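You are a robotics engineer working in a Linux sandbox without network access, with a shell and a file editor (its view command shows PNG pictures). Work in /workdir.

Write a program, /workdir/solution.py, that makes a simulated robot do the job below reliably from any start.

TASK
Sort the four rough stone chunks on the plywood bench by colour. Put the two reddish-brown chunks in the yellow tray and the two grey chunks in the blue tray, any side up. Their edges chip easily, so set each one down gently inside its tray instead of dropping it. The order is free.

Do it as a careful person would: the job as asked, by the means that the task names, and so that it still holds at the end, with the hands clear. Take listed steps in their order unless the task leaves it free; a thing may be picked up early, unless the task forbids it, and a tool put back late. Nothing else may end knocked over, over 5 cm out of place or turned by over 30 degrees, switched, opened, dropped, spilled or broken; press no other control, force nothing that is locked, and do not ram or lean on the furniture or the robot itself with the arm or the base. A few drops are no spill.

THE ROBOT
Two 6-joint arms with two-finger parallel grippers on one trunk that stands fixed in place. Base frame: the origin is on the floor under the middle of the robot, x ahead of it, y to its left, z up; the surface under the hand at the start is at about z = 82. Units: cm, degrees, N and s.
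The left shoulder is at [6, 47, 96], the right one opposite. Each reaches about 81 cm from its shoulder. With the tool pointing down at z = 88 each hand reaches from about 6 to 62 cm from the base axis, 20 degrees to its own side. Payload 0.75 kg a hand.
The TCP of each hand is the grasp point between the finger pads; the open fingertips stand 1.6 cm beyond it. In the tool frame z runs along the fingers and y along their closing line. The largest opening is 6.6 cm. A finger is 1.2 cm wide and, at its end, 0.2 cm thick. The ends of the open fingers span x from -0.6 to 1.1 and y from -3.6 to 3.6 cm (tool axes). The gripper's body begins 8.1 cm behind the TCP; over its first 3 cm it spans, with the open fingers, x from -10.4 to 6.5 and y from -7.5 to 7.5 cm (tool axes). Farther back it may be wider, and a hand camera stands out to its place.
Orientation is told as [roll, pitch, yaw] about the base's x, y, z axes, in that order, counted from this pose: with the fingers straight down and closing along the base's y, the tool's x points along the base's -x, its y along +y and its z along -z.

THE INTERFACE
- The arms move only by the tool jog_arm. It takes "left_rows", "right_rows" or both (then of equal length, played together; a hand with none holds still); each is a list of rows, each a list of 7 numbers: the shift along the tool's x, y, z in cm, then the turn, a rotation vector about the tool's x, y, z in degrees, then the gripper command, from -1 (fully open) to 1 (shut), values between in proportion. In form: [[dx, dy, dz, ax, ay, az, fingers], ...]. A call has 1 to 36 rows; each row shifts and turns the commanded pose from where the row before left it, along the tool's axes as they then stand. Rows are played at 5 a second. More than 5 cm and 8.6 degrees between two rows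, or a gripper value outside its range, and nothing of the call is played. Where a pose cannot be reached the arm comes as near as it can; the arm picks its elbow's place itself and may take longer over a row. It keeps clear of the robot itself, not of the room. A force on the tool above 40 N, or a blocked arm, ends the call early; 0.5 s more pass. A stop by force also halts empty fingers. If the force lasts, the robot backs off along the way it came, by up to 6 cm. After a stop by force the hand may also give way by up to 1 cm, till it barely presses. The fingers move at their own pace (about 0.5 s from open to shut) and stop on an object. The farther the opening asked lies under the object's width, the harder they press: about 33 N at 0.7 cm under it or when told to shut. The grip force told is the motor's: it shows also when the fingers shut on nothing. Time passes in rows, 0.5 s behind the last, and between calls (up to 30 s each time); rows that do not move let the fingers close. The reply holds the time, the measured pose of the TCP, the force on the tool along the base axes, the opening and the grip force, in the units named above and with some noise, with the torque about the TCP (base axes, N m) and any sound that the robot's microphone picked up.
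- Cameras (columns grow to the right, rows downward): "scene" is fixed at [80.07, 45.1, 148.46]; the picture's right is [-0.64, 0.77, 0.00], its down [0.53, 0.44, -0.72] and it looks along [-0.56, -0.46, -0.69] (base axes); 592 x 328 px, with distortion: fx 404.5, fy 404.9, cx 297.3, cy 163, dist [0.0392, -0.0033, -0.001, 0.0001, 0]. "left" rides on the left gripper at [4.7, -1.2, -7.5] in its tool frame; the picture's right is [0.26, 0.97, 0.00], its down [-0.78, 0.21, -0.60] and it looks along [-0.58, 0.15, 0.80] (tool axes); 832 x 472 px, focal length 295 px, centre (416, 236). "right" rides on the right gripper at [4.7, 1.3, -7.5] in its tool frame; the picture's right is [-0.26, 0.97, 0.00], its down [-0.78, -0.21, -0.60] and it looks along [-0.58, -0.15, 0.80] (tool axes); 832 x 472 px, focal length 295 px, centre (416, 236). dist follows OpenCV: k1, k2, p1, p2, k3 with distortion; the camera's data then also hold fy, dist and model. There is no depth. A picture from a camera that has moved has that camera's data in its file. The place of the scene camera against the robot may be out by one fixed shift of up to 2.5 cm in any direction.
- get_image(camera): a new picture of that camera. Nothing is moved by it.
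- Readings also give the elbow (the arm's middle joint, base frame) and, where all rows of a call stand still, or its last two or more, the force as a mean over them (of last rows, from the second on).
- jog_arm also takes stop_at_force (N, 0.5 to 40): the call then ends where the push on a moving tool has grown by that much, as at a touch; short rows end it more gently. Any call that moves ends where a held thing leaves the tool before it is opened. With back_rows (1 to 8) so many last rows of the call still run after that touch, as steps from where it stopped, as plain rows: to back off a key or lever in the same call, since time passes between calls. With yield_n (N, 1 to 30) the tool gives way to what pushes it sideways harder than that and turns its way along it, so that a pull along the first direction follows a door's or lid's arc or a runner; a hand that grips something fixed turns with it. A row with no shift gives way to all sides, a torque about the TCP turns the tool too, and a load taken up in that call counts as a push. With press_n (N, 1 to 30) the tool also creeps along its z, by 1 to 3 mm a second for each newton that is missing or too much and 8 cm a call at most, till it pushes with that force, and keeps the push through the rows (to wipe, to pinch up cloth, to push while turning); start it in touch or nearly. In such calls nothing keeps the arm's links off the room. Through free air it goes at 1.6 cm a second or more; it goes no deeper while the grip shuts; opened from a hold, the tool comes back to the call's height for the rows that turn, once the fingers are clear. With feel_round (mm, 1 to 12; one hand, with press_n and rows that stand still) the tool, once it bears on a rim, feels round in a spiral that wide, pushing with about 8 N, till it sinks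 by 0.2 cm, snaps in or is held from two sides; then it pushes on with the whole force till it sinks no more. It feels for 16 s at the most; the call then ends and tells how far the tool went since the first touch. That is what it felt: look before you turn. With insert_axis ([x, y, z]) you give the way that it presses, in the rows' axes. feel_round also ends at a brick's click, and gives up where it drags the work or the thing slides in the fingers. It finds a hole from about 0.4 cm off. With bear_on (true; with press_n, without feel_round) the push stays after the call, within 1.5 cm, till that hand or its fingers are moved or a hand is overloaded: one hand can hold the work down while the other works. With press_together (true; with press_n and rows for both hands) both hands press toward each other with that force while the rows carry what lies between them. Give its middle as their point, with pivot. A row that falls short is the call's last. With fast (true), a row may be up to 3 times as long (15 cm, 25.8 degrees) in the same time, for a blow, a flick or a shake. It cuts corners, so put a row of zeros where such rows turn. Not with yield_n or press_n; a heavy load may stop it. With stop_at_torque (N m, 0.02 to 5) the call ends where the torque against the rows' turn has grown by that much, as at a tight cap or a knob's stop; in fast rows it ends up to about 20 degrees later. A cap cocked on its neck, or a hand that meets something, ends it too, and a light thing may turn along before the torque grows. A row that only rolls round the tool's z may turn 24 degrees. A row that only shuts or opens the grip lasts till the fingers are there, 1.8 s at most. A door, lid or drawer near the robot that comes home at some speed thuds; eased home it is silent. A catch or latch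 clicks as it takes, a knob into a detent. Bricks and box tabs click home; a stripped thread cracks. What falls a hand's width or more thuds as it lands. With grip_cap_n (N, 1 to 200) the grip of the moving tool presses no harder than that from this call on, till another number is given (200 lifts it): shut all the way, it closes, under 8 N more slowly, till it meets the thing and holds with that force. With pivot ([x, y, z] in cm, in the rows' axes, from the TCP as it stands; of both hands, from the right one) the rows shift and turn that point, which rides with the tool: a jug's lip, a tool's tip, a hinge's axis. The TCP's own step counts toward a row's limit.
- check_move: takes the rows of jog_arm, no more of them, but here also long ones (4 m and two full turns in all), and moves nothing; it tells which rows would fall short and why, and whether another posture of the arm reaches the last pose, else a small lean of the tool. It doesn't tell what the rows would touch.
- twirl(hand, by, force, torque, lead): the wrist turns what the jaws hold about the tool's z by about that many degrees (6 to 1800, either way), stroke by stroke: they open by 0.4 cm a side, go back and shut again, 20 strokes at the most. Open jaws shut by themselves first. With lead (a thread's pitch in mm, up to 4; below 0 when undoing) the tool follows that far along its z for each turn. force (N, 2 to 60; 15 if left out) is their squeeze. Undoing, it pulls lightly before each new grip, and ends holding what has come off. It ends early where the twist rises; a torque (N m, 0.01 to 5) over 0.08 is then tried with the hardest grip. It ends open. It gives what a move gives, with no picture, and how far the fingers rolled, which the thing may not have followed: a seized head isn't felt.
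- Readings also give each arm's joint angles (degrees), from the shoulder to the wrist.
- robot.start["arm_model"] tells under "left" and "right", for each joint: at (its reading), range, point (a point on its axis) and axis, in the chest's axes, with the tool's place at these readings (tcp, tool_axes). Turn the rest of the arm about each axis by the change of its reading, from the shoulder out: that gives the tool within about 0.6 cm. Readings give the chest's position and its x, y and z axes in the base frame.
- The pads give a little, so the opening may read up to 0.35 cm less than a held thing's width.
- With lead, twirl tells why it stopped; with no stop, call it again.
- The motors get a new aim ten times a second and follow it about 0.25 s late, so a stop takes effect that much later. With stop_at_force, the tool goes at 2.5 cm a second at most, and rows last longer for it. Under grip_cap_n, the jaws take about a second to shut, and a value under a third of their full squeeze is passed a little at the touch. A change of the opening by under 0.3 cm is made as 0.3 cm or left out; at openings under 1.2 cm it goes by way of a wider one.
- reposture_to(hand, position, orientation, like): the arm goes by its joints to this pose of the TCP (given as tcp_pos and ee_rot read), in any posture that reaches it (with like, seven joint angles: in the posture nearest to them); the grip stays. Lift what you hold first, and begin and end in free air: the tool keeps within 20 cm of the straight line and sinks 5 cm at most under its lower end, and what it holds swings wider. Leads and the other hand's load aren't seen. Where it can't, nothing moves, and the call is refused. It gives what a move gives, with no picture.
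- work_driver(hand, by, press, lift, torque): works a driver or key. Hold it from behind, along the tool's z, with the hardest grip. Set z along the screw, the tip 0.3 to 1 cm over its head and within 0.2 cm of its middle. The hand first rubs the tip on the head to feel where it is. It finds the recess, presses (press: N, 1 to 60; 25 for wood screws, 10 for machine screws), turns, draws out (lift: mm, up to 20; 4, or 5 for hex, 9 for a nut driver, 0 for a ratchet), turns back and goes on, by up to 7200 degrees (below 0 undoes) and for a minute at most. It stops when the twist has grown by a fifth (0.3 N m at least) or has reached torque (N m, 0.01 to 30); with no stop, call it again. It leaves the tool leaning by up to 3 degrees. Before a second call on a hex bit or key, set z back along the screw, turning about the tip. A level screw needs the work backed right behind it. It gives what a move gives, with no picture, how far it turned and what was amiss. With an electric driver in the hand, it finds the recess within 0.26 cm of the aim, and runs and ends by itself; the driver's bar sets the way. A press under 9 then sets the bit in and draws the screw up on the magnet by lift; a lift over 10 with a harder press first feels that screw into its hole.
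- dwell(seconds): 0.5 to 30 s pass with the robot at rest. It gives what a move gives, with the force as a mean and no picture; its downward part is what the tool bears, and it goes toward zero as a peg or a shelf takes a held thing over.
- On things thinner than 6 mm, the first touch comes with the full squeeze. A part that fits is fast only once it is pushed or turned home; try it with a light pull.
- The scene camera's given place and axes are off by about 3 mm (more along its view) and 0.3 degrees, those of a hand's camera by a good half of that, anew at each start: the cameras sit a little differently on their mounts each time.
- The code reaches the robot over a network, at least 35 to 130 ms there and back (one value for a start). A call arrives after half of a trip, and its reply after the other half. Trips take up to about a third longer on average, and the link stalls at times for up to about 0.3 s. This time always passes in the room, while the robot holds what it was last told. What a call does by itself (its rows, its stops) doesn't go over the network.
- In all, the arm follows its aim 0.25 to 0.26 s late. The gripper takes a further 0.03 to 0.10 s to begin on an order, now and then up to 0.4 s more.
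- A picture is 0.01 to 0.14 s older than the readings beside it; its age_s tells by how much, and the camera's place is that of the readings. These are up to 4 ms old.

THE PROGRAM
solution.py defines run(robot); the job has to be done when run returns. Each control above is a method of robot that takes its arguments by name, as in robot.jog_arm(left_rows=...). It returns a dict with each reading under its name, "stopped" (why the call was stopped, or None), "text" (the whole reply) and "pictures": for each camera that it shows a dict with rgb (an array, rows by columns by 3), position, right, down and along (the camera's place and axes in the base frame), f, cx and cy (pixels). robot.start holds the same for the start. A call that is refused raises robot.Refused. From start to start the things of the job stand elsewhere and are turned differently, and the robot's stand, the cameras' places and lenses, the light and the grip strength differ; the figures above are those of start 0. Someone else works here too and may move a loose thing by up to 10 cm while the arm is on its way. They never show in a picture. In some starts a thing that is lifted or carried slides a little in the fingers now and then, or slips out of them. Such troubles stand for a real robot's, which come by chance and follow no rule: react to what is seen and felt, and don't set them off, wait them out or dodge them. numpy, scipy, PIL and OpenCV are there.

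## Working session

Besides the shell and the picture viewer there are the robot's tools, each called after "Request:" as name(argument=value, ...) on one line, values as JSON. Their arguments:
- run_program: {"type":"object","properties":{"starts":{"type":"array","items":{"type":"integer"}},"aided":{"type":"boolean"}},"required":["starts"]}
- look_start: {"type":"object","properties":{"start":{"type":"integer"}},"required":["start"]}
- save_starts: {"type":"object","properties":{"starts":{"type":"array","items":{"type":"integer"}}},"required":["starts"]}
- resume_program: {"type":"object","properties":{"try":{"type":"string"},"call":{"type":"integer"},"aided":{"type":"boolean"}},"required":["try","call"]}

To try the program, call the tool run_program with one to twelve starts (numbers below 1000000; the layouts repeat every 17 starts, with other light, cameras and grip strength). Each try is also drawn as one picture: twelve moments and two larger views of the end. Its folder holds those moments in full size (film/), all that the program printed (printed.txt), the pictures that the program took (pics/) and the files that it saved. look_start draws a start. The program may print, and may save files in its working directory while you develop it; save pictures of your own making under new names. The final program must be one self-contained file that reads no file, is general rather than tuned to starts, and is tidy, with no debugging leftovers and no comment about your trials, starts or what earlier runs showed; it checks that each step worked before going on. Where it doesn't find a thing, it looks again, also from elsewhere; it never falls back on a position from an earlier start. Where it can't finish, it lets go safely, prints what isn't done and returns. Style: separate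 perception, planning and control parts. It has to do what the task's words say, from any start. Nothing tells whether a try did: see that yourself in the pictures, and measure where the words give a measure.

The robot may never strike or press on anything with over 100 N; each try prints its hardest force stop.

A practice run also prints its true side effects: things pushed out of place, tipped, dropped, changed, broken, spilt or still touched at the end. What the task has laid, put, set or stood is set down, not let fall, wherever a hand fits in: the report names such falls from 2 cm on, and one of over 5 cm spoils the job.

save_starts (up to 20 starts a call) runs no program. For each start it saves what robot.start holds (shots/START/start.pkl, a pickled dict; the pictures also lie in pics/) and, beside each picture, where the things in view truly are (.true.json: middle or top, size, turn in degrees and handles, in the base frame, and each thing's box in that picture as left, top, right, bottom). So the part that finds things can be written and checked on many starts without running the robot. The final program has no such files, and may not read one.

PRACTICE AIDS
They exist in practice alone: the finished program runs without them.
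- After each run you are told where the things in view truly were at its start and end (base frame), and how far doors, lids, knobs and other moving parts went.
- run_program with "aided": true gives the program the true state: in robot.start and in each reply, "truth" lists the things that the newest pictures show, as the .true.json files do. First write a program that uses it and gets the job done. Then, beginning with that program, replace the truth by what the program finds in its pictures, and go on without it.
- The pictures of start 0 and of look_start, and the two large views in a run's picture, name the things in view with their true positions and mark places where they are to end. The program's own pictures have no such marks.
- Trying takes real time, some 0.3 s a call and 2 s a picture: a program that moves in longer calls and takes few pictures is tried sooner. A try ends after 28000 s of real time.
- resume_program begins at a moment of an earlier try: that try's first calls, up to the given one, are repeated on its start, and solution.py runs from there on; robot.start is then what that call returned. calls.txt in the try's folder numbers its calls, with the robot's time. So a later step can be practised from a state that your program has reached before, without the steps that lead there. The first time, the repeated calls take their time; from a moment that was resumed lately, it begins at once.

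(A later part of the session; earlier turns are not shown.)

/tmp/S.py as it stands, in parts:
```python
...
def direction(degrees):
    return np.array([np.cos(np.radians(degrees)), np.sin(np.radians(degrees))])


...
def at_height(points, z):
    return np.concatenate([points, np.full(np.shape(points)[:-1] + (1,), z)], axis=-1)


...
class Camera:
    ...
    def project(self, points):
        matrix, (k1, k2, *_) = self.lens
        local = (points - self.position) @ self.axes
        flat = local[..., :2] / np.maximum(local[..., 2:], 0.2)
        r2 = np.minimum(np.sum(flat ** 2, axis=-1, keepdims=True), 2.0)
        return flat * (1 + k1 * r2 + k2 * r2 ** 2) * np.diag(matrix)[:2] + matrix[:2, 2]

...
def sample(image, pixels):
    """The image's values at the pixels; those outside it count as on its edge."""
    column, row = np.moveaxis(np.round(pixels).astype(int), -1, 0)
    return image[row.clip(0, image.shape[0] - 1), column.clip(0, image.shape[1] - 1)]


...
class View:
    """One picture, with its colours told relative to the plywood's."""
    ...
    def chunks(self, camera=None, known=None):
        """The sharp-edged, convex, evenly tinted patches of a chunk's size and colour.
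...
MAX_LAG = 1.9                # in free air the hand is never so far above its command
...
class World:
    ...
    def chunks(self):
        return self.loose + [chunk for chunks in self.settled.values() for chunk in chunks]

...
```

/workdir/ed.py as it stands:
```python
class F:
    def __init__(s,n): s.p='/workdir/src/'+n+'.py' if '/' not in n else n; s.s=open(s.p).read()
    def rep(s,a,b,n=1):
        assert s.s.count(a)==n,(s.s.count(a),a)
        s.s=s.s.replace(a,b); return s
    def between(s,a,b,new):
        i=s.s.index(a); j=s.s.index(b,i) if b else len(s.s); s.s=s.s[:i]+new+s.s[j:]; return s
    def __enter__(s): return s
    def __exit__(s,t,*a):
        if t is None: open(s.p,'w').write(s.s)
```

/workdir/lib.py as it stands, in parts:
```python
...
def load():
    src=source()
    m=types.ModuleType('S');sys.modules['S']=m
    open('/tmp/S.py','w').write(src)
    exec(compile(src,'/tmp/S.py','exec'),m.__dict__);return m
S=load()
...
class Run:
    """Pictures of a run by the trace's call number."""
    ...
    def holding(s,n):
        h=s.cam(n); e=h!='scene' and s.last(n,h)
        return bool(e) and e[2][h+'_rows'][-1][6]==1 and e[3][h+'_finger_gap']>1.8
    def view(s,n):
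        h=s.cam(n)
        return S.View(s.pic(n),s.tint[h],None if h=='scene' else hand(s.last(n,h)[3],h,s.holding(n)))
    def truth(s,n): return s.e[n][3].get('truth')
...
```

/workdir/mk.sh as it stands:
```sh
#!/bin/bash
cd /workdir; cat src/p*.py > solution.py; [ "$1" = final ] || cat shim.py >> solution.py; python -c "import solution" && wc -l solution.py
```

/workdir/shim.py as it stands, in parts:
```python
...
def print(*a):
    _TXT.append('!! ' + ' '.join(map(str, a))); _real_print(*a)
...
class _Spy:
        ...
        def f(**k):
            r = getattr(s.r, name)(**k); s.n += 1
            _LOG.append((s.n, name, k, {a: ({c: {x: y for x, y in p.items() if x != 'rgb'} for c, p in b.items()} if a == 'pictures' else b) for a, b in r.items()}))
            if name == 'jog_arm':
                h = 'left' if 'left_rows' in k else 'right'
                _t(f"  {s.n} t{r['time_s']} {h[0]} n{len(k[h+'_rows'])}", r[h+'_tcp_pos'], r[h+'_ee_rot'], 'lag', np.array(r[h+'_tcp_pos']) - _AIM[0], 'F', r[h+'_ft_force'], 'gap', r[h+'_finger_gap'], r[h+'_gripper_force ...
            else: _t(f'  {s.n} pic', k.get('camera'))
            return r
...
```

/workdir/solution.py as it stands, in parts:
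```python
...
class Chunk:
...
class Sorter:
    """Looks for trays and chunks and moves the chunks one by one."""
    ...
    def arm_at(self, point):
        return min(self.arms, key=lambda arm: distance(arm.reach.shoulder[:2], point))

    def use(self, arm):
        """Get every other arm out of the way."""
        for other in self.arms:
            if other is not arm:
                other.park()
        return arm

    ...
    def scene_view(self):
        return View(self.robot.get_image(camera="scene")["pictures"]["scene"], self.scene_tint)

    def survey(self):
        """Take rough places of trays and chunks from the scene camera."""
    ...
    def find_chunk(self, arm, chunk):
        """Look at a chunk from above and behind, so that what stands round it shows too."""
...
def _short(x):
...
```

View /tmp/m.png

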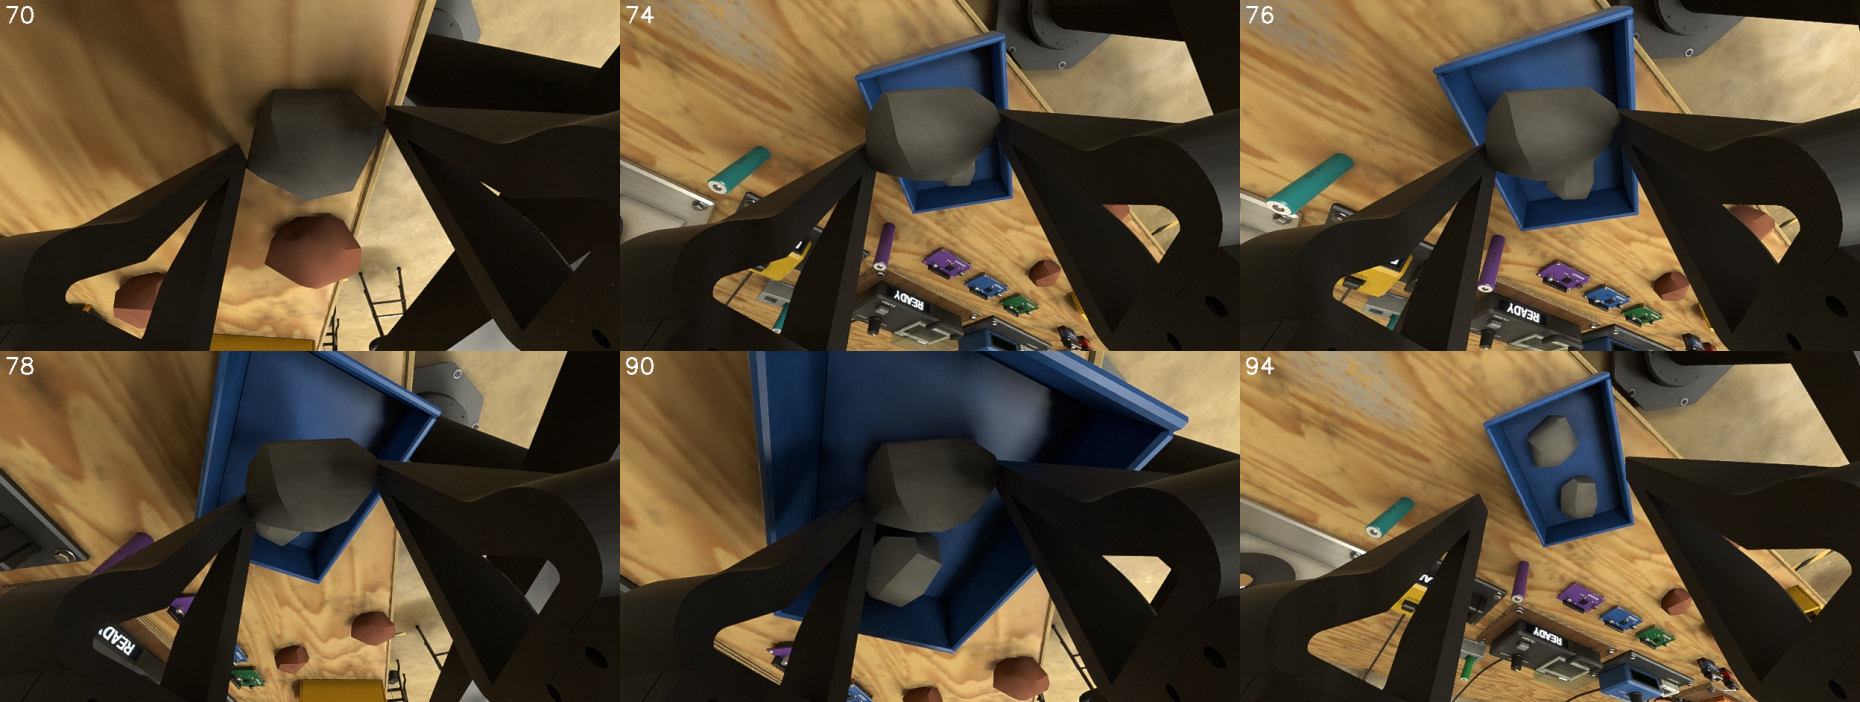

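```bash
cd /workdir && cat t_all.py t_scene.py t_hand.py; python t_all.py 2>&1 | tail -30
```

```text
from lib import *
import pickle,json,cv2,time,sys
E={};t0=time.time()
for i in range(77):
    s=pickle.load(open(f'shots/{i}/start.pkl','rb'))
    things=json.load(open(f'shots/{i}/pics/000_scene.true.json'))['things']
    th=sorted([t for t in things if t['name']=='parts tray'],key=lambda t:-t['centre'][1])
    rocks=[t for t in things if t['name']=='rock sample']
    for cam,cols in [('scene',(0,1)),('left',(0,)),('right',(1,))]:
        p=s['pictures'][cam];v=S.View(p,S.wood_tint(p),None if cam=='scene' else hand(s,cam))
        for k in cols:
            t=th[k]
            f=S.fit_tray([v],['yellow','blue'][k])
            if f is None: print(i,cam,k,'None');continue
            e=[np.linalg.norm(f.tray.centre-t['centre'][:2]),abs((f.tray.yaw-t['yaw']+90)%180-90),f.doubt]
            E.setdefault((cam,k),[]).append(e)
            if e[0]>(4 if cam=='scene' else 2) or e[1]>7: print(i,cam,k,np.array(e))
        cs=v.chunks();hit=0
        for c in cs:
            d=min(np.linalg.norm(c.centre-t['centre'][:2]) for t in rocks)
            if d>4.5: print(i,cam,'false',c.colour,c.centre,round(c.score,3),c.whole)
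            else: hit+=1
        if cam=='scene' and hit!=4: print(i,'hits',hit)
        E.setdefault(('hits',cam),[]).append([hit])
for k,e in E.items(): print(k,np.percentile(e,[50,95,100],axis=0).T.ravel(),np.sum(e))
print(time.time()-t0)
from lib import *
import pickle,json,cv2,time
n=0
for i in range(77):
    s=pickle.load(open(f'shots/{i}/start.pkl','rb'));p=s['pictures']['scene']
    th=[t for t in json.load(open(f'shots/{i}/pics/000_scene.true.json'))['things'] if t['name']=='rock sample']
    cs=S.View(p,S.wood_tint(p)).chunks();n+=len(cs)
    for col in S.TRAY_FOR:
        l=[(any(t['box'][0]<c.pixel[0]<t['box'][2] and t['box'][1]<c.pixel[1]<t['box'][3] for t in th),c.centre,round(float(c.score),3)) for c in cs if c.colour==col]
        if sum(x[0] for x in l[:2])!=2: print(i,col,l)
    for cam in ('left','right'):
        p=s['pictures'][cam]
        for c in S.View(p,S.wood_tint(p),hand(s,cam)).chunks():
            if min(np.linalg.norm(c.centre-t['centre'][:2]) for t in th)>5.5: print(i,cam,'false',c.colour,c.centre,round(c.score,3),c.whole)
print(n,77*4)
from lib import *
import pickle,json,cv2,time
T=[];F=[];t0=time.time()
for i in range(77):
    s=pickle.load(open(f'shots/{i}/start.pkl','rb'))
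    allr=[t for t in json.load(open(f'shots/{i}/pics/000_scene.true.json'))['things'] if t['name']=='rock sample']
    for cam in ('left','right'):
        p=s['pictures'][cam]
        v=S.View(p,S.wood_tint(p),hand(s,cam));cs=v.chunks()
        for c in cs:
            d=c.dbg;row=[i+.1*(cam=='left'),c.colour=='red',*c.centre,c.score,d['area'],d['sol'],d['short'],d['long'],*d['col'],*d['sd'],d['ring'],c.whole,np.linalg.norm(c.centre-v.camera.position[:2])]
            ok=any(np.linalg.norm(c.centre-t['centre'][:2])<2.5+.08*row[-1] for t in allr)
            (T if ok else F).append(row)
print(time.time()-t0)
T=np.array(T);F=np.array(F);np.set_printoptions(precision=3)
print('i red x y score area sol short long r b l sdr sdb sdl ring whole dist')
for k in (0,1):
    t=T[(T[:,1]==k)&(T[:,-2]==1)];print(len(t));print(np.percentile(t,[0,2,10,50,90,98,100],axis=0))
    f=F[F[:,1]==k];print(len(f));print(f[np.argsort(-f[:,4])][:22])
pickle.dump((T,F),open('/tmp/TFh.pkl','wb'))
44 scene false grey [33.94 -2.28] 0.048 True
44 hits 3
44 left 0 [2.27 2.31 1.47]
46 scene false grey [33.96  5.87] 0.073 True
48 scene false grey [63.11 19.  ] 0.111 True
48 scene false grey [62.94 26.13] 0.057 False
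49 scene false grey [62.94 13.15] 0.111 True
49 scene false grey [62.87 21.57] 0.057 False
52 scene false grey [ 30.76 -23.57] 0.05 True
54 scene false grey [29.5   4.09] 0.085 True
54 scene false grey [28.91 21.48] 0.063 True
60 scene false grey [56.42  7.08] 0.092 False
61 left 0 [2.08 2.17 1.16]
62 scene false grey [64.03 13.11] 0.093 True
62 scene false grey [28.53 28.9 ] 0.042 True
66 scene false grey [64.61 17.54] 0.105 True
66 scene false grey [64.42 23.55] 0.082 False
67 scene false grey [62.42 27.28] 0.033 False
68 scene false grey [55.67  9.89] 0.052 False
68 scene false grey [55.49 18.28] 0.038 False
76 scene false grey [32.02  0.97] 0.063 True
76 scene false grey [ 31.07 -12.71] 0.05 True
('scene', 0) [1.75 3.39 4.   0.59 2.09 3.24 0.66 0.87 0.98] 254.45008767457233
('scene', 1) [1.8  3.19 3.66 0.39 0.89 1.65 0.66 0.96 1.01] 233.6272138414646
('hits', 'scene') [4. 4. 4.] 307
('left', 0) [0.94 1.87 2.31 2.01 4.17 4.73 1.   1.51 1.86] 315.48737385776946
('hits', 'left') [2.  3.2 4. ] 179
('right', 1) [0.78 1.47 1.9  1.4  3.63 4.5  0.99 1.4  1.55] 279.3839732904273
('hits', 'right') [2. 4. 4.] 179
61.86219120025635
```

```bash
cd /workdir && python - <<'E'
from ed import F
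with F('p4_ctrl') as f:
    f.rep('''MAX_LAG = 1.9                # in free air the hand is never so far above its command
''','''LAGS = (0.6, 1.9)            # how far the hand stays above its command: when borne at least, when free at most
''')
    f.rep('''            share = (before - self.height) / step
''','''            share, lag = (before - self.height) / step, self.height - self.aim.position[2]
''')
    f.rep('''            if stopped or stalls == 2 or self.height - self.aim.position[2] > MAX_LAG:
''','''            if stopped or lag > (LAGS[0] if stalls >= 2 else LAGS[1]):
''')
E
python - <<'E'
from lib import *
import json
r=Run('011_start3')
n=sorted(r.file)[3]
print(r.truth(n)[:3] if r.truth(n) else None)
P=[]
for i in range(17):
    th=json.load(open(f'shots/{i}/pics/000_scene.true.json'))['things']
    print(i,[np.round(t['centre'][:2]).tolist() for t in th if t['name']=='rock sample'],[np.round(t['centre'][:2]).tolist() for t in th if t['name']=='parts tray'])
print(set(t['name'] for t in th))
E
```

```text
[{'name': 'rock sample', 'centre': [33.4, 0.2, 83.5], 'size': [5.6, 4.3, 3.1], 'yaw': -165.0, 'tilt': 0, 'foot_top_z': [82.0, 85.1]}, {'name': 'parts tray', 'centre': [39.5, 24.2, 84.0], 'size': [15.0, 11.0, 4.0], 'yaw': -6.0, 'tilt': 0, 'foot_top_z': [82.0, 86.0]}, {'name': 'rock sample', 'centre': [34.2, -6.9, 83.5], 'size': [5.3, 4.6, 3.0], 'yaw': -177.0, 'tilt': 0, 'foot_top_z': [82.0, 85.0]}]
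0 [[34.0, 16.0], [36.0, 8.0], [49.0, 28.0], [47.0, 6.0]] [[36.0, 28.0], [46.0, -8.0]]
1 [[33.0, 11.0], [37.0, 1.0], [46.0, 11.0], [47.0, -0.0]] [[40.0, 25.0], [46.0, -22.0]]
2 [[39.0, 11.0], [34.0, -3.0], [48.0, 12.0], [44.0, 4.0]] [[44.0, 32.0], [42.0, -24.0]]
3 [[33.0, 0.0], [34.0, -7.0], [46.0, 8.0], [42.0, -3.0]] [[40.0, 24.0], [39.0, -22.0]]
4 [[33.0, -2.0], [36.0, -9.0], [41.0, 13.0], [45.0, -10.0]] [[47.0, 26.0], [43.0, -24.0]]
5 [[44.0, -6.0], [40.0, -17.0], [52.0, -6.0], [48.0, -18.0]] [[40.0, 17.0], [43.0, -39.0]]
6 [[43.0, 12.0], [41.0, 2.0], [50.0, 13.0], [56.0, 6.0]] [[45.0, 30.0], [44.0, -14.0]]
7 [[42.0, 16.0], [35.0, 4.0], [34.0, 12.0], [47.0, -7.0]] [[40.0, 30.0], [39.0, -25.0]]
8 [[36.0, 6.0], [35.0, -2.0], [44.0, 4.0], [47.0, -4.0]] [[38.0, 22.0], [40.0, -22.0]]
9 [[35.0, 9.0], [37.0, 1.0], [47.0, 12.0], [48.0, 2.0]] [[37.0, 33.0], [44.0, -18.0]]
10 [[45.0, 9.0], [38.0, -5.0], [54.0, 14.0], [56.0, 8.0]] [[46.0, 36.0], [51.0, -19.0]]
11 [[34.0, 4.0], [38.0, -3.0], [47.0, 4.0], [46.0, -7.0]] [[38.0, 18.0], [45.0, -27.0]]
12 [[45.0, 3.0], [38.0, -9.0], [57.0, 6.0], [57.0, -3.0]] [[49.0, 17.0], [43.0, -20.0]]
13 [[36.0, 13.0], [35.0, 2.0], [45.0, 7.0], [45.0, -4.0]] [[38.0, 36.0], [39.0, -20.0]]
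14 [[34.0, 8.0], [37.0, -2.0], [44.0, 12.0], [45.0, -2.0]] [[47.0, 33.0], [40.0, -17.0]]
15 [[47.0, 8.0], [36.0, 1.0], [47.0, 15.0], [48.0, -2.0]] [[46.0, 33.0], [41.0, -20.0]]
16 [[42.0, 4.0], [40.0, -5.0], [50.0, 8.0], [50.0, -1.0]] [[39.0, 26.0], [48.0, -29.0]]
{'rock sample', 'parts tray', 'circuit board', 'board programmer flash key', 'battery cell', 'board programmer safety lid', 'cell tester contact arm', 'cell tester test key', 'blue servo horn'}
```

```bash
cd /workdir && cat > t_runs.py <<'E'
from lib import *
import sys,pickle
from multiprocessing import Pool
rec=[]
_as=S.View._as_chunk
def one(d):
    out=[]
    r=Run(d)
    for n in sorted(r.file):
        if r.cam(n)=='scene' or r.holding(n): continue
        try: v=r.view(n)
        except Exception as e: continue
        tr=[t for t in (r.truth(n) or []) if t['name']=='rock sample']
        if not tr: continue
        # lenient: record features of every candidate
        feats={}
        def rough(self,colour,body,wood):
            light=S.sample(self.light,body)
            self._f=(light.std(), np.median(light)-np.percentile(S.sample(self.light,wood),75) if len(wood)>=len(body)/5 else -1)
            return light.std()>0.015
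        def asch(self,*a):
            c=_as(self,*a)
            if c: c.f=self._f
            return c
        S.View._is_rough=rough; S.View._as_chunk=asch
        cs=v.chunks()
        cam=v.read_camera
        for c in cs:
            dist=np.linalg.norm(c.centre-cam.position[:2])
            ok=any(np.linalg.norm(c.centre-t['centre'][:2])<2.0+.1*dist for t in tr)
            out.append((d,n,'T' if ok else 'F',c.colour,c.centre,c.score,c.whole,c.in_tray,*c.f,dist,cam.position[2]))
        for t in tr:
            p=cam.project(np.array(t['centre'])); dist=np.linalg.norm(np.array(t['centre'][:2])-cam.position[:2])
            ring=cam.project(np.array(t['centre'])+S.at_height(3.0*S.direction(np.arange(0,360,30)).T,0))
            if dist<20 and t['centre'][2]<84.5 and not S.sample(v.unsure,ring).any() and not any(np.linalg.norm(c.centre-t['centre'][:2])<2.0+.1*dist for c in cs):
                out.append((d,n,'M','?',np.array(t['centre'][:2]),0,1,0,0,0,dist,cam.position[2]))
    return out
if __name__=='__main__':
    with Pool(2) as p: R=sum(p.map(one,sys.argv[1:]),[])
    pickle.dump(R,open('/tmp/R.pkl','wb'))
    for col in ('red','grey'):
        T=np.array([x[5:6]+x[8:10] for x in R if x[2]=='T' and x[3]==col and x[6]])
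        print(col,len(T),'score,std,bright');print(np.percentile(T,[0,1,5,50,95,99,100],axis=0).T)
    for x in R:
        if x[2]!='T': print(x[0],x[1],x[2],x[3],x[4],*[round(float(y),2) for y in x[5:]])
E
time python t_runs.py $(cd runs; ls -d 009_* 010_* 011_*)
```

```text
red 283 score,std,bright
[[ 0.1   0.1   0.14  0.18  0.19  0.19  0.19]
 [ 0.04  0.05  0.07  0.13  0.28  0.37  0.41]
 [-1.16 -1.1  -1.   -0.61 -0.37 -0.33 -0.25]]
grey 292 score,std,bright
[[ 0.09  0.1   0.14  0.18  0.18  0.19  0.19]
 [ 0.04  0.05  0.06  0.12  0.23  0.29  0.32]
 [-1.07 -1.   -1.   -0.4  -0.22 -0.11  0.02]]
009_start1 8 F grey [63.06 15.08] 0.14 0.0 0.0 0.15 -1.0 35.09 107.54
009_start1 8 F grey [ 48.95 -51.81] 0.12 1.0 0.0 0.03 -0.03 86.11 107.54
009_start1 8 F grey [ 46.17 -53.1 ] 0.09 1.0 0.0 0.03 0.05 86.91 107.54
009_start1 57 F grey [ 44.67 -48.61] 0.13 0.0 0.0 0.04 -0.0 65.22 104.21
009_start1 66 F grey [62.37 17.44] 0.13 0.0 0.0 0.15 -1.0 22.32 97.48
009_start1 103 F grey [63.45 13.8 ] 0.13 1.0 0.0 0.19 -1.0 33.1 106.95
009_start1 103 F grey [ 48.94 -52.39] 0.11 1.0 0.0 0.03 -0.05 85.34 106.95
009_start1 103 F grey [ 46.26 -53.37] 0.09 0.0 0.0 0.1 -1.0 85.94 106.95
009_start1 130 F grey [60.98 18.22] 0.08 0.0 0.0 0.17 -1.0 29.31 103.95
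009_start1 167 F grey [63.51 16.41] 0.13 0.0 0.0 0.12 -1.0 32.41 106.27
009_start1 167 F grey [ 49.07 -52.09] 0.11 1.0 0.0 0.03 -0.05 85.31 106.27
009_start1 167 F grey [ 46.27 -53.15] 0.09 0.0 0.0 0.05 -1.0 85.95 106.27
009_start1 212 F grey [63.54 13.78] 0.14 1.0 0.0 0.19 -1.0 34.64 107.55
009_start1 212 F grey [63.55 17.21] 0.13 0.0 0.0 0.14 -1.0 32.96 107.55
009_start1 212 F grey [ 48.91 -52.47] 0.11 0.0 0.0 0.04 -0.02 85.73 107.55
010_start0 8 F grey [ 46.45 -29.17] 0.12 1.0 0.0 0.04 0.03 66.98 107.49
010_start0 12 F grey [62.61 44.12] 0.08 0.0 0.0 0.3 -1.0 23.23 104.1
010_start0 14 F grey [64.88 23.88] 0.06 1.0 0.0 0.23 -0.74 21.32 97.1
010_start0 50 F grey [ 46.35 -28.8 ] 0.1 1.0 0.0 0.04 0.03 67.17 106.89
010_start0 54 F grey [ 45.62 -30.48] 0.09 1.0 0.0 0.03 0.03 53.56 104.09
010_start0 54 F grey [ 64.16 -22.23] 0.09 0.0 0.0 0.27 -1.0 54.04 104.09
010_start0 92 F grey [ 46.28 -28.7 ] 0.11 1.0 0.0 0.04 0.01 66.87 106.81
010_start0 97 F red [64.6  56.74] 0.12 0.0 0.0 0.28 -0.14 66.39 103.15
010_start0 99 F red [63.7  57.43] 0.13 0.0 0.0 0.25 -1.0 64.89 96.18
010_start0 143 F grey [ 47.01 -31.6 ] 0.05 0.0 0.0 0.06 -1.0 46.8 108.27
010_start0 145 F grey [ 46.45 -31.88] 0.11 1.0 0.0 0.02 0.03 44.48 103.76
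010_start0 147 F grey [ 46.61 -29.77] 0.1 1.0 0.0 0.02 0.02 41.11 96.79
010_start0 157 M ? [45.8 -3.4] 0.0 1.0 0.0 0.0 0.0 14.39 91.18
010_start0 239 F grey [59.35 43.38] 0.06 1.0 0.0 0.39 -0.24 61.82 108.02
010_start0 242 F grey [ 46.08 -29.52] 0.12 1.0 0.0 0.05 0.07 67.33 107.53
010_start2 5 F grey [ 61.88 -31.37] 0.1 1.0 0.0 0.29 -0.7 29.56 107.83
010_start2 8 F grey [62.13 28.73] 0.09 0.0 0.0 0.1 -1.0 26.98 107.68
010_start2 11 F grey [56.45 37.5 ] 0.1 1.0 0.0 0.39 -1.0 55.93 105.77
010_start2 11 F grey [ 60.72 -25.73] 0.1 0.0 0.0 0.64 -1.0 36.6 105.77
010_start2 11 F grey [58.29 49.18] 0.09 1.0 0.0 0.35 -1.0 67.03 105.77
010_start2 13 F grey [ 60.93 -25.54] 0.1 0.0 0.0 0.66 -1.0 37.62 104.31
010_start2 15 F grey [60.41 41.67] 0.11 0.0 0.0 0.24 -1.0 55.9 97.5
010_start2 55 F grey [ 61.56 -30.57] 0.09 1.0 0.0 0.62 -1.0 56.83 105.62
010_start2 57 F grey [27.39 14.63] 0.1 1.0 0.0 0.19 -0.64 10.83 104.2
010_start2 57 F grey [ 40.71 -44.27] 0.09 1.0 0.0 0.06 0.05 59.87 104.2
010_start2 59 F grey [ 44.02 -32.14] 0.12 1.0 1.0 0.06 -1.0 47.92 97.26
010_start2 100 F grey [ 65.91 -45.03] 0.08 1.0 0.0 0.58 -1.0 88.94 106.92
010_start2 109 F grey [60.72 34.58] 0.14 0.0 0.0 0.24 -1.0 26.18 104.51
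010_start2 113 F grey [61.1 26.6] 0.12 0.0 0.0 0.19 -1.0 20.34 97.44
010_start2 157 F grey [ 65.1 -13.6] 0.1 0.0 0.0 0.11 -1.0 40.13 101.78
010_start2 159 F grey [ 50.83 -35.77] 0.05 0.0 1.0 0.08 -1.0 45.3 94.83
010_start5 112 F grey [ 64.6  -28.44] 0.1 0.0 0.0 0.23 -0.9 31.82 105.56
010_start5 200 F grey [ 64.13 -28.4 ] 0.11 1.0 0.0 0.28 -0.82 25.95 105.29
010_start6 35 F grey [ 47.56 -35.88] 0.07 0.0 0.0 0.05 -0.07 52.98 97.74
010_start6 45 F grey [ 48.62 -10.73] 0.09 0.0 0.0 0.1 -1.0 27.82 91.51
010_start6 152 F grey [ 47.2  -36.21] 0.07 1.0 0.0 0.04 -0.05 53.08 97.55
010_start6 235 M ? [37.8  1.7] 0.0 1.0 0.0 0.0 0.0 4.46 96.34
010_start6 240 F grey [ 64.99 -25.86] 0.07 1.0 0.0 0.62 -1.0 43.73 103.78
010_start6 258 M ? [37.8  1.7] 0.0 1.0 0.0 0.0 0.0 4.58 96.4
010_start6 263 F grey [28.86 -5.73] 0.07 0.0 0.0 0.19 -1.06 9.65 103.54
010_start6 323 F grey [ 64.59 -26.75] 0.08 1.0 0.0 0.6 -1.0 46.02 111.27
010_start6 329 F grey [ 45.38 -38.86] 0.05 0.0 0.0 0.03 0.07 27.4 111.17
011_start10 57 F grey [ 54.09 -23.88] 0.17 1.0 1.0 0.19 -1.0 37.59 104.27
011_start10 57 F grey [33.5   5.27] 0.1 1.0 0.0 0.16 -0.93 12.08 104.27
011_start16 53 F red [60.29 41.49] 0.09 0.0 0.0 0.21 -1.0 79.3 106.74
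011_start16 56 F grey [62.67 18.53] 0.16 0.0 0.0 0.29 -1.0 29.96 105.57
011_start16 56 F grey [ 64.75 -29.62] 0.1 1.0 0.0 0.09 -0.72 49.69 105.57
011_start16 58 F grey [62.86 20.77] 0.1 0.0 0.0 0.15 -1.0 27.81 104.07
011_start16 58 F grey [ 64.6  -29.94] 0.09 1.0 0.0 0.1 -0.71 46.09 104.07
011_start16 60 F grey [ 64.13 -29.36] 0.13 1.0 0.0 0.11 -0.66 44.43 97.02
011_start16 99 F grey [ 65.16 -19.82] 0.1 0.0 0.0 0.07 -1.0 40.49 105.58
011_start16 103 F grey [62.94 20.61] 0.12 0.0 0.0 0.19 -1.0 18.93 96.67
011_start16 183 F grey [ 63.96 -27.35] 0.12 0.0 0.0 0.56 -1.0 24.09 107.35
011_start3 5 F grey [57.03 54.99] 0.08 1.0 0.0 0.47 -0.36 89.22 107.53
011_start3 15 F grey [24.98 34.72] 0.09 1.0 0.0 0.03 1.45 45.5 97.41
011_start3 111 F grey [62.57 19.64] 0.06 0.0 0.0 0.07 -1.0 25.25 91.47
011_start3 141 F grey [63.34 21.58] 0.09 0.0 0.0 0.16 -1.0 38.19 105.78
011_start3 141 F grey [64.9  17.45] 0.05 0.0 0.0 0.18 -1.0 38.43 105.78
011_start3 143 F grey [27.87  6.46] 0.09 0.0 0.0 0.16 -1.0 7.91 104.33
011_start3 162 F grey [63.36 21.4 ] 0.11 0.0 0.0 0.16 -1.0 38.16 106.01
011_start3 164 F grey [28.12  8.29] 0.1 1.0 0.0 0.14 -0.62 8.87 104.6
011_start3 164 F grey [28.8   1.84] 0.09 0.0 0.0 0.2 -1.06 9.45 104.6
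011_start3 206 F grey [56.78 55.  ] 0.08 1.0 0.0 0.47 -0.21 87.01 107.56
011_start6 53 F grey [34.78 34.14] 0.15 0.0 0.0 0.19 -1.0 13.72 106.04
011_start6 53 F grey [ 49.58 -12.91] 0.1 1.0 0.0 0.08 -1.02 52.04 106.04
011_start6 97 F grey [34.57 33.78] 0.16 0.0 0.0 0.19 -0.7 13.53 105.94
011_start6 97 F grey [ 46.6  -34.67] 0.08 1.0 0.0 0.04 -0.07 73.5 105.94
011_start6 114 F red [50.07 52.82] 0.13 0.0 0.0 0.02 -1.0 57.61 90.63
011_start6 208 F grey [28.59 28.87] 0.15 1.0 0.0 0.14 -1.0 36.69 90.88
011_start9 13 F grey [29.85 -7.85] 0.08 0.0 0.0 0.36 -1.0 9.45 104.18
011_start9 100 F grey [ 46.72 -43.9 ] 0.09 0.0 0.0 0.03 -0.02 61.57 105.24
011_start9 102 F grey [28.77 11.35] 0.09 0.0 0.0 0.15 -1.0 8.92 104.19
011_start9 110 F grey [64.02 17.41] 0.1 0.0 0.0 0.31 -1.0 33.08 102.24
011_start9 152 F grey [ 46.79 -43.8 ] 0.08 0.0 0.0 0.04 -0.01 61.45 105.64
011_start9 156 F grey [56.34 41.95] 0.06 1.0 0.0 0.48 -0.1 37.97 104.1
real	0m14.551s
user	0m26.046s
sys	0m0.801s
```

```bash
cd /workdir && ./mk.sh && cat >> solution.py <<'E'

def _exp(robot):
    s = Sorter(robot); w = s.world
    s.survey()
    view = s.scene_view()
    leads = [c for c in view.chunks() if c.centre[0] > 58.5 or c.score < 0.09]
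    if not leads: leads = [Chunk('grey', np.array([63.4, 14.0]), w.loose[0].shape, np.zeros(2), True, False, .1)]
    for lead in leads[:3]:
        print('LEAD', _short(lead))
        try:
            arm = s.use(s.arm_at(lead.centre))
            view, chunk = s.find_chunk(arm, lead)
            print('  FOUND', _short(chunk))
        except Trouble as t: print('  ', t)
    s.use(None)
_real_run = _exp
E
```

```text
1250 solution.py
```

Request:
run_program(starts=[1,48,49,66,62,68], aided=true)

```text
start 1: the program ran to its end; ended at 13 s after 7 calls; force stops 0; side effects: none; picture: runs/012_start1/film.png
truly, at the start (base frame, cm): rock sample middle [33.1, 11.2, 83.5], turned -109.0 degrees; parts tray middle [40.5, 25.3, 84.0], turned -64.0 degrees; rock sample middle [37.1, 1.4, 83.5], turned 11.0 degrees; parts tray middle [46.0, -22.4, 84.0], turned 154.0 degrees; rock sample middle [45.9, 11.3, 83.5], turned 159.0 degrees; rock sample middle [46.7, -0.5, 83.5], turned 39.0 degrees; blue servo horn middle [58.7, 30.4, 86.3], turned to -40.0 degrees (shut -80.0, open 80.0); servo middle [59.0, 31.9, 83.8], turned -86.0 degrees; circuit board middle [59.2, 13.9, 82.8], turned -92.0 degrees; red servo horn middle [59.3, 38.5, 86.3], turned to 50.0 degrees (shut -80.0, open 80.0); servo middle [59.0, 39.9, 83.8], turned -96.0 degrees; circuit board middle [59.2, 3.9, 82.8], turned -90.0 degrees; servo tester dial middle [70.0, 19.0, 88.2], turned to 0.0 degrees (shut 0.0, open 120.0); battery cell middle [59.0, -18.1, 85.2], turned -70.0 degrees; circuit board middle [59.2, -6.1, 82.8], turned -89.0 degrees
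truly, at the end (base frame, cm): rock sample middle [33.1, 11.2, 83.5], turned -109.0 degrees; parts tray middle [40.5, 25.3, 84.0], turned -64.0 degrees; rock sample middle [37.1, 1.4, 83.5], turned 11.0 degrees; parts tray middle [46.0, -22.4, 84.0], turned 154.0 degrees; rock sample middle [45.9, 11.3, 83.5], turned 159.0 degrees; rock sample middle [46.7, -0.5, 83.5], turned 39.0 degrees; red servo horn middle [59.3, 38.5, 86.3], turned to 50.0 degrees (shut -80.0, open 80.0); battery cell middle [59.0, -36.1, 85.2], turned -70.0 degrees; servo middle [59.0, 39.9, 83.8], turned -96.0 degrees; blue servo horn middle [58.7, 30.4, 86.3], turned to -40.0 degrees (shut -80.0, open 80.0); servo middle [59.0, 31.9, 83.8], turned -86.0 degrees; soldering station switch middle [53.8, -69.0, 86.0], turned to -0.0 degrees (shut 0.0, open 24.0); iron lead middle [39.7, -77.1, 82.7]; battery cell middle [59.0, -18.1, 85.2], turned -70.0 degrees
truly, parts that move: blue servo horn turns from -80 (shut) to 80 (open) degrees: -40 at the start, -40 to -40 on the way, -40 at the end; red servo horn turns from -80 (shut) to 80 (open) degrees: 50 at the start, 50 to 50 on the way, 50 at the end; servo tester dial turns from 0 (shut) to 120 (open) degrees: 0 at the start, 0 to 0 on the way, 0 at the end; soldering station switch turns from 0 (shut) to 24 (open) degrees: -0 at the start, -0 to -0 on the way, -0 at the end; board programmer safety lid turns from 0 (shut) to 100 (open) degrees: -0 at the start, -0 to -0 on the way, -0 at the end
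LEAD <grey [62.86 14.24] w0 t0 s0.09 a12>
   no chunk lies where one was expected

start 48: the program ran to its end; ended at 14 s after 9 calls; force stops 0; side effects: none; picture: runs/012_start48/film.png
truly, at the start (base frame, cm): rock sample middle [33.7, 8.3, 83.5], turned -2.0 degrees; parts tray middle [46.8, 33.0, 84.0], turned 97.0 degrees; rock sample middle [37.1, -1.9, 83.5], turned 33.0 degrees; parts tray middle [40.1, -16.9, 84.0], turned -41.0 degrees; rock sample middle [43.8, 12.4, 83.5], turned -84.0 degrees; rock sample middle [45.2, -1.7, 83.5], turned -84.0 degrees; battery cell middle [56.0, -17.0, 85.2], turned -70.0 degrees; circuit board middle [56.2, -5.0, 82.8], turned -89.0 degrees; circuit board middle [56.2, 5.0, 82.8], turned -90.0 degrees; battery cell middle [56.0, -35.0, 85.2], turned -70.0 degrees; board programmer flash key middle [69.2, -7.5, 86.5], slid to -0.0 (shut 0.0, open 0.3); circuit board middle [56.2, 15.0, 82.8], turned -92.0 degrees; blue servo horn middle [55.7, 31.5, 86.3], turned to -40.0 degrees (shut -80.0, open 80.0); cell tester contact arm middle [72.4, -20.0, 93.5], turned to 110.0 degrees (shut 0.0, open 110.0); servo middle [56.0, 33.0, 83.8], turned -86.0 degrees; board programmer safety lid middle [71.3, 4.8, 87.6], turned to -0.0 degrees (shut 0.0, open 100.0)
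truly, at the end (base frame, cm): rock sample middle [33.7, 8.3, 83.5], turned -2.0 degrees; parts tray middle [46.8, 33.0, 84.0], turned 97.0 degrees; rock sample middle [37.1, -1.9, 83.5], turned 33.0 degrees; parts tray middle [40.1, -16.9, 84.0], turned -41.0 degrees; rock sample middle [43.8, 12.4, 83.5], turned -84.0 degrees; rock sample middle [45.2, -1.7, 83.5], turned -84.0 degrees; red servo horn middle [56.3, 39.6, 86.3], turned to 50.0 degrees (shut -80.0, open 80.0); battery cell middle [56.0, -35.0, 85.2], turned -70.0 degrees; servo middle [56.0, 41.0, 83.8], turned -96.0 degrees; blue servo horn middle [55.7, 31.5, 86.3], turned to -40.0 degrees (shut -80.0, open 80.0); servo middle [56.0, 33.0, 83.8], turned -86.0 degrees; soldering station switch middle [53.8, -64.0, 86.0], turned to -0.0 degrees (shut 0.0, open 24.0); iron lead middle [39.7, -72.1, 82.7]; battery cell middle [56.0, -17.0, 85.2], turned -70.0 degrees; encoder test rig zero key middle [73.3, -51.0, 99.5], slid to -0.0 (shut 0.0, open 0.3); circuit board middle [56.2, 15.0, 82.8], turned -92.0 degrees
truly, parts that move: board programmer flash key slides from 0 (shut) to 3 (open) mm: -0 at the start, -0 to -0 on the way, -0 at the end; blue servo horn turns from -80 (shut) to 80 (open) degrees: -40 at the start, -40 to -40 on the way, -40 at the end; cell tester contact arm turns from 0 (shut) to 110 (open) degrees: 110 at the start, 110 to 110 on the way, 110 at the end; board programmer safety lid turns from 0 (shut) to 100 (open) degrees: -0 at the start, -0 to -0 on the way, -0 at the end; red servo horn turns from -80 (shut) to 80 (open) degrees: 50 at the start, 50 to 50 on the way, 50 at the end; soldering station switch turns from 0 (shut) to 24 (open) degrees: -0 at the start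, -0 to -0 on the way, -0 at the end; encoder test rig zero key slides from 0 (shut) to 3 (open) mm: -0 at the start, -0 to -0 on the way, -0 at the end; servo tester dial turns from 0 (shut) to 120 (open) degrees: 0 at the start, 0 to 0 on the way, 0 at the end
LEAD <grey [63.1 19. ] w1 t0 s0.11 a13>
   no chunk lies where one was expected
LEAD <grey [62.97 25.84] w0 t0 s0.07 a10>
   no chunk lies where one was expected

start 49: the program ran to its end; ended at 15 s after 9 calls; force stops 0; side effects: none; picture: runs/012_start49/film.png
truly, at the start (base frame, cm): rock sample middle [46.6, 7.8, 83.5], turned -93.0 degrees; parts tray middle [45.9, 32.7, 84.0], turned -27.0 degrees; rock sample middle [35.9, 0.6, 83.5], turned -140.0 degrees; parts tray middle [41.1, -20.5, 84.0], turned 100.0 degrees; rock sample middle [47.0, 15.3, 83.5], turned -73.0 degrees; rock sample middle [47.7, -2.2, 83.5], turned -177.0 degrees; blue servo horn middle [58.7, 29.4, 86.3], turned to -40.0 degrees (shut -80.0, open 80.0); circuit board middle [59.2, 12.9, 82.8], turned -92.0 degrees; servo middle [59.0, 30.9, 83.8], turned -86.0 degrees; red servo horn middle [59.3, 37.5, 86.3], turned to 50.0 degrees (shut -80.0, open 80.0); battery cell middle [59.0, -19.1, 85.2], turned -70.0 degrees; circuit board middle [59.2, 2.9, 82.8], turned -90.0 degrees; circuit board middle [59.2, -7.1, 82.8], turned -89.0 degrees; servo middle [59.0, 38.9, 83.8], turned -96.0 degrees; servo tester dial middle [70.0, 19.0, 88.2], turned to 0.0 degrees (shut 0.0, open 120.0); board programmer flash key middle [69.2, -12.5, 86.5], slid to -0.0 (shut 0.0, open 0.3)
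truly, at the end (base frame, cm): rock sample middle [46.6, 7.8, 83.5], turned -93.0 degrees; parts tray middle [45.9, 32.7, 84.0], turned -27.0 degrees; rock sample middle [35.9, 0.6, 83.5], turned -140.0 degrees; parts tray middle [41.1, -20.5, 84.0], turned 100.0 degrees; rock sample middle [47.0, 15.3, 83.5], turned -73.0 degrees; rock sample middle [47.7, -2.2, 83.5], turned -177.0 degrees; red servo horn middle [59.3, 37.5, 86.3], turned to 50.0 degrees (shut -80.0, open 80.0); battery cell middle [59.0, -37.1, 85.2], turned -70.0 degrees; servo middle [59.0, 38.9, 83.8], turned -96.0 degrees; blue servo horn middle [58.7, 29.4, 86.3], turned to -40.0 degrees (shut -80.0, open 80.0); servo middle [59.0, 30.9, 83.8], turned -86.0 degrees; soldering station switch middle [53.8, -69.0, 86.0], turned to -0.0 degrees (shut 0.0, open 24.0); battery cell middle [59.0, -19.1, 85.2], turned -70.0 degrees; iron lead middle [39.7, -77.1, 82.7]
truly, parts that move: blue servo horn turns from -80 (shut) to 80 (open) degrees: -40 at the start, -40 to -40 on the way, -40 at the end; red servo horn turns from -80 (shut) to 80 (open) degrees: 50 at the start, 50 to 50 on the way, 50 at the end; servo tester dial turns from 0 (shut) to 120 (open) degrees: 0 at the start, 0 to 0 on the way, 0 at the end; board programmer flash key slides from 0 (shut) to 3 (open) mm: -0 at the start, -0 to -0 on the way, -0 at the end; board programmer safety lid turns from 0 (shut) to 100 (open) degrees: -0 at the start, -0 to -0 on the way, -0 at the end; soldering station switch turns from 0 (shut) to 24 (open) degrees: -0 at the start, -0 to -0 on the way, -0 at the end
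LEAD <grey [62.9  12.99] w1 t0 s0.10 a15>
   no chunk lies where one was expected
LEAD <grey [62.96 21.23] w0 t0 s0.04 a14>
   no chunk lies where one was expected

start 66: the program ran to its end; ended at 14 s after 9 calls; force stops 0; side effects: none; picture: runs/012_start66/film.png
truly, at the start (base frame, cm): rock sample middle [46.6, 7.8, 83.5], turned -93.0 degrees; parts tray middle [45.9, 32.7, 84.0], turned -27.0 degrees; rock sample middle [35.9, 0.6, 83.5], turned -140.0 degrees; parts tray middle [41.1, -20.5, 84.0], turned 100.0 degrees; rock sample middle [47.0, 15.3, 83.5], turned -73.0 degrees; rock sample middle [47.7, -2.2, 83.5], turned -177.0 degrees; blue servo horn middle [58.7, 29.4, 86.3], turned to -40.0 degrees (shut -80.0, open 80.0); servo middle [59.0, 30.9, 83.8], turned -86.0 degrees; red servo horn middle [59.3, 37.5, 86.3], turned to 50.0 degrees (shut -80.0, open 80.0); servo middle [59.0, 38.9, 83.8], turned -96.0 degrees; circuit board middle [59.2, 12.9, 82.8], turned -92.0 degrees; battery cell middle [59.0, -19.1, 85.2], turned -70.0 degrees; servo tester dial middle [70.0, 19.0, 88.2], turned to 0.0 degrees (shut 0.0, open 120.0); circuit board middle [59.2, -7.1, 82.8], turned -89.0 degrees; circuit board middle [59.2, 2.9, 82.8], turned -90.0 degrees; board programmer flash key middle [69.2, -12.5, 86.5], slid to -0.0 (shut 0.0, open 0.3)
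truly, at the end (base frame, cm): rock sample middle [46.6, 7.8, 83.5], turned -93.0 degrees; parts tray middle [45.9, 32.7, 84.0], turned -27.0 degrees; rock sample middle [35.9, 0.6, 83.5], turned -140.0 degrees; parts tray middle [41.1, -20.5, 84.0], turned 100.0 degrees; rock sample middle [47.0, 15.3, 83.5], turned -73.0 degrees; rock sample middle [47.7, -2.2, 83.5], turned -177.0 degrees; red servo horn middle [59.3, 37.5, 86.3], turned to 50.0 degrees (shut -80.0, open 80.0); battery cell middle [59.0, -37.1, 85.2], turned -70.0 degrees; servo middle [59.0, 38.9, 83.8], turned -96.0 degrees; blue servo horn middle [58.7, 29.4, 86.3], turned to -40.0 degrees (shut -80.0, open 80.0); servo middle [59.0, 30.9, 83.8], turned -86.0 degrees; soldering station switch middle [53.8, -69.0, 86.0], turned to -0.0 degrees (shut 0.0, open 24.0); battery cell middle [59.0, -19.1, 85.2], turned -70.0 degrees; iron lead middle [39.7, -77.1, 82.7]
truly, parts that move: blue servo horn turns from -80 (shut) to 80 (open) degrees: -40 at the start, -40 to -40 on the way, -40 at the end; red servo horn turns from -80 (shut) to 80 (open) degrees: 50 at the start, 50 to 50 on the way, 50 at the end; servo tester dial turns from 0 (shut) to 120 (open) degrees: 0 at the start, 0 to 0 on the way, 0 at the end; board programmer flash key slides from 0 (shut) to 3 (open) mm: -0 at the start, -0 to -0 on the way, -0 at the end; soldering station switch turns from 0 (shut) to 24 (open) degrees: -0 at the start, -0 to -0 on the way, -0 at the end; board programmer safety lid turns from 0 (shut) to 100 (open) degrees: -0 at the start, -0 to -0 on the way, -0 at the end
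LEAD <grey [64.6  17.53] w1 t0 s0.11 a19>
   no chunk lies where one was expected
LEAD <grey [64.49 23.07] w0 t0 s0.08 a14>
   no chunk lies where one was expected

start 62: the program ran to its end; ended at 20 s after 11 calls; force stops 0; side effects: none; picture: runs/012_start62/film.png
truly, at the start (base frame, cm): rock sample middle [33.8, 4.0, 83.5], turned 2.0 degrees; parts tray middle [37.9, 18.3, 84.0], turned 65.0 degrees; rock sample middle [37.8, -2.8, 83.5], turned -159.0 degrees; parts tray middle [44.6, -27.3, 84.0], turned 91.0 degrees; rock sample middle [46.6, 3.8, 83.5], turned -140.0 degrees; rock sample middle [45.6, -6.6, 83.5], turned -76.0 degrees; circuit board middle [55.1, 10.0, 82.8], turned -92.0 degrees; circuit board middle [55.1, 0.0, 82.8], turned -90.0 degrees; battery cell middle [54.9, -22.0, 85.2], turned -70.0 degrees; blue servo horn middle [54.6, 26.5, 86.3], turned to -40.0 degrees (shut -80.0, open 80.0); circuit board middle [55.1, -10.0, 82.8], turned -89.0 degrees; servo middle [54.9, 28.0, 83.8], turned -86.0 degrees; servo middle [54.9, 36.0, 83.8], turned -96.0 degrees; battery cell middle [54.9, -40.0, 85.2], turned -70.0 degrees; servo tester dial middle [70.0, 19.0, 88.2], turned to 0.0 degrees (shut 0.0, open 120.0); board programmer flash key middle [69.2, -12.5, 86.5], slid to -0.0 (shut 0.0, open 0.3)
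truly, at the end (base frame, cm): rock sample middle [33.8, 4.0, 83.5], turned 2.0 degrees; parts tray middle [37.9, 18.3, 84.0], turned 65.0 degrees; rock sample middle [37.8, -2.8, 83.5], turned -159.0 degrees; parts tray middle [44.6, -27.3, 84.0], turned 91.0 degrees; rock sample middle [46.6, 3.8, 83.5], turned -140.0 degrees; rock sample middle [45.6, -6.6, 83.5], turned -76.0 degrees; battery cell middle [54.9, -40.0, 85.2], turned -70.0 degrees; red servo horn middle [55.2, 34.6, 86.3], turned to 50.0 degrees (shut -80.0, open 80.0); servo middle [54.9, 36.0, 83.8], turned -96.0 degrees; blue servo horn middle [54.6, 26.5, 86.3], turned to -40.0 degrees (shut -80.0, open 80.0); servo middle [54.9, 28.0, 83.8], turned -86.0 degrees; battery cell middle [54.9, -22.0, 85.2], turned -70.0 degrees; iron lead middle [39.7, -77.1, 82.7]
truly, parts that move: blue servo horn turns from -80 (shut) to 80 (open) degrees: -40 at the start, -40 to -40 on the way, -40 at the end; servo tester dial turns from 0 (shut) to 120 (open) degrees: 0 at the start, 0 to 0 on the way, 0 at the end; board programmer flash key slides from 0 (shut) to 3 (open) mm: -0 at the start, -0 to -0 on the way, -0 at the end; cell tester contact arm turns from 0 (shut) to 110 (open) degrees: 110 at the start, 110 to 110 on the way, 110 at the end; board programmer safety lid turns from 0 (shut) to 100 (open) degrees: -0 at the start, -0 to -0 on the way, -0 at the end; red servo horn turns from -80 (shut) to 80 (open) degrees: 50 at the start, 50 to 50 on the way, 50 at the end
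LEAD <grey [64.03 13.11] w1 t0 s0.09 a11>
   no chunk lies where one was expected
LEAD <grey [28.53 28.89] w1 t0 s0.04 a8>
   no chunk lies where one was expected
LEAD <grey [63.61 19.73] w0 t0 s0.03 a18>
   no chunk lies where one was expected

start 68: the program ran to its end; ended at 18 s after 13 calls; force stops 0; side effects: none; picture: runs/012_start68/film.png
truly, at the start (base frame, cm): rock sample middle [33.5, 15.9, 83.5], turned 84.0 degrees; parts tray middle [35.7, 28.1, 84.0], turned -89.0 degrees; rock sample middle [35.6, 7.5, 83.5], turned -73.0 degrees; parts tray middle [45.8, -8.1, 84.0], turned -92.0 degrees; rock sample middle [48.8, 28.3, 83.5], turned -149.0 degrees; rock sample middle [47.2, 5.9, 83.5], turned 68.0 degrees; battery cell middle [55.7, -12.0, 85.2], turned -70.0 degrees; circuit board middle [55.9, 0.0, 82.8], turned -89.0 degrees; circuit board middle [55.9, 10.0, 82.8], turned -90.0 degrees; blue servo horn middle [55.4, 36.5, 86.3], turned to -40.0 degrees (shut -80.0, open 80.0); servo middle [55.7, 38.0, 83.8], turned -86.0 degrees; red servo horn middle [56.0, 44.6, 86.3], turned to 50.0 degrees (shut -80.0, open 80.0); battery cell middle [55.7, -30.0, 85.2], turned -70.0 degrees; board programmer flash key middle [69.2, -2.5, 86.5], slid to -0.0 (shut 0.0, open 0.3); circuit board middle [55.9, 20.0, 82.8], turned -92.0 degrees; servo middle [55.7, 46.0, 83.8], turned -96.0 degrees
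truly, at the end (base frame, cm): rock sample middle [33.5, 15.9, 83.5], turned 84.0 degrees; parts tray middle [35.7, 28.1, 84.0], turned -89.0 degrees; rock sample middle [35.6, 7.5, 83.5], turned -73.0 degrees; parts tray middle [45.8, -8.1, 84.0], turned -92.0 degrees; rock sample middle [48.8, 28.3, 83.5], turned -149.0 degrees; rock sample middle [47.2, 5.9, 83.5], turned 68.0 degrees; blue servo horn middle [55.4, 36.5, 86.3], turned to -40.0 degrees (shut -80.0, open 80.0); red servo horn middle [56.0, 44.6, 86.3], turned to 50.0 degrees (shut -80.0, open 80.0); servo middle [55.7, 46.0, 83.8], turned -96.0 degrees; servo middle [55.7, 38.0, 83.8], turned -86.0 degrees; battery cell middle [55.7, -30.0, 85.2], turned -70.0 degrees; soldering station switch middle [53.8, -59.0, 86.0], turned to -0.0 degrees (shut 0.0, open 24.0); iron lead middle [39.7, -67.1, 82.7]; soldering station heat dial middle [53.2, -65.8, 85.4], turned to 0.0 degrees (shut 0.0, open 120.0); circuit board middle [55.9, 20.0, 82.8], turned -92.0 degrees; soldering station middle [62.0, -64.0, 87.5], turned -90.0 degrees
truly, parts that move: blue servo horn turns from -80 (shut) to 80 (open) degrees: -40 at the start, -40 to -40 on the way, -40 at the end; red servo horn turns from -80 (shut) to 80 (open) degrees: 50 at the start, 50 to 50 on the way, 50 at the end; board programmer flash key slides from 0 (shut) to 3 (open) mm: -0 at the start, -0 to -0 on the way, -0 at the end; servo tester dial turns from 0 (shut) to 120 (open) degrees: 0 at the start, 0 to 0 on the way, 0 at the end; board programmer safety lid turns from 0 (shut) to 100 (open) degrees: -0 at the start, -0 to -0 on the way, -0 at the end; board programmer firmware dial turns from 0 (shut) to 120 (open) degrees: 0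 at the start, 0 to 0 on the way, 0 at the end; soldering station switch turns from 0 (shut) to 24 (open) degrees: -0 at the start, -0 to -0 on the way, -0 at the end; soldering station heat dial turns from 0 (shut) to 120 (open) degrees: 0 at the start, 0 to 0 on the way, 0 at the end
LEAD <grey [55.49 19.99] w0 t0 s0.08 a19>
   no chunk lies where one was expected
LEAD <grey [47.04  5.23] w1 t0 s0.08 a15>
  FOUND <grey [47.47  6.43] w1 t0 s0.18 a17>
LEAD <grey [35.31  6.85] w1 t0 s0.07 a13>
  FOUND <grey [35.84  8.07] w1 t0 s0.18 a15>
```

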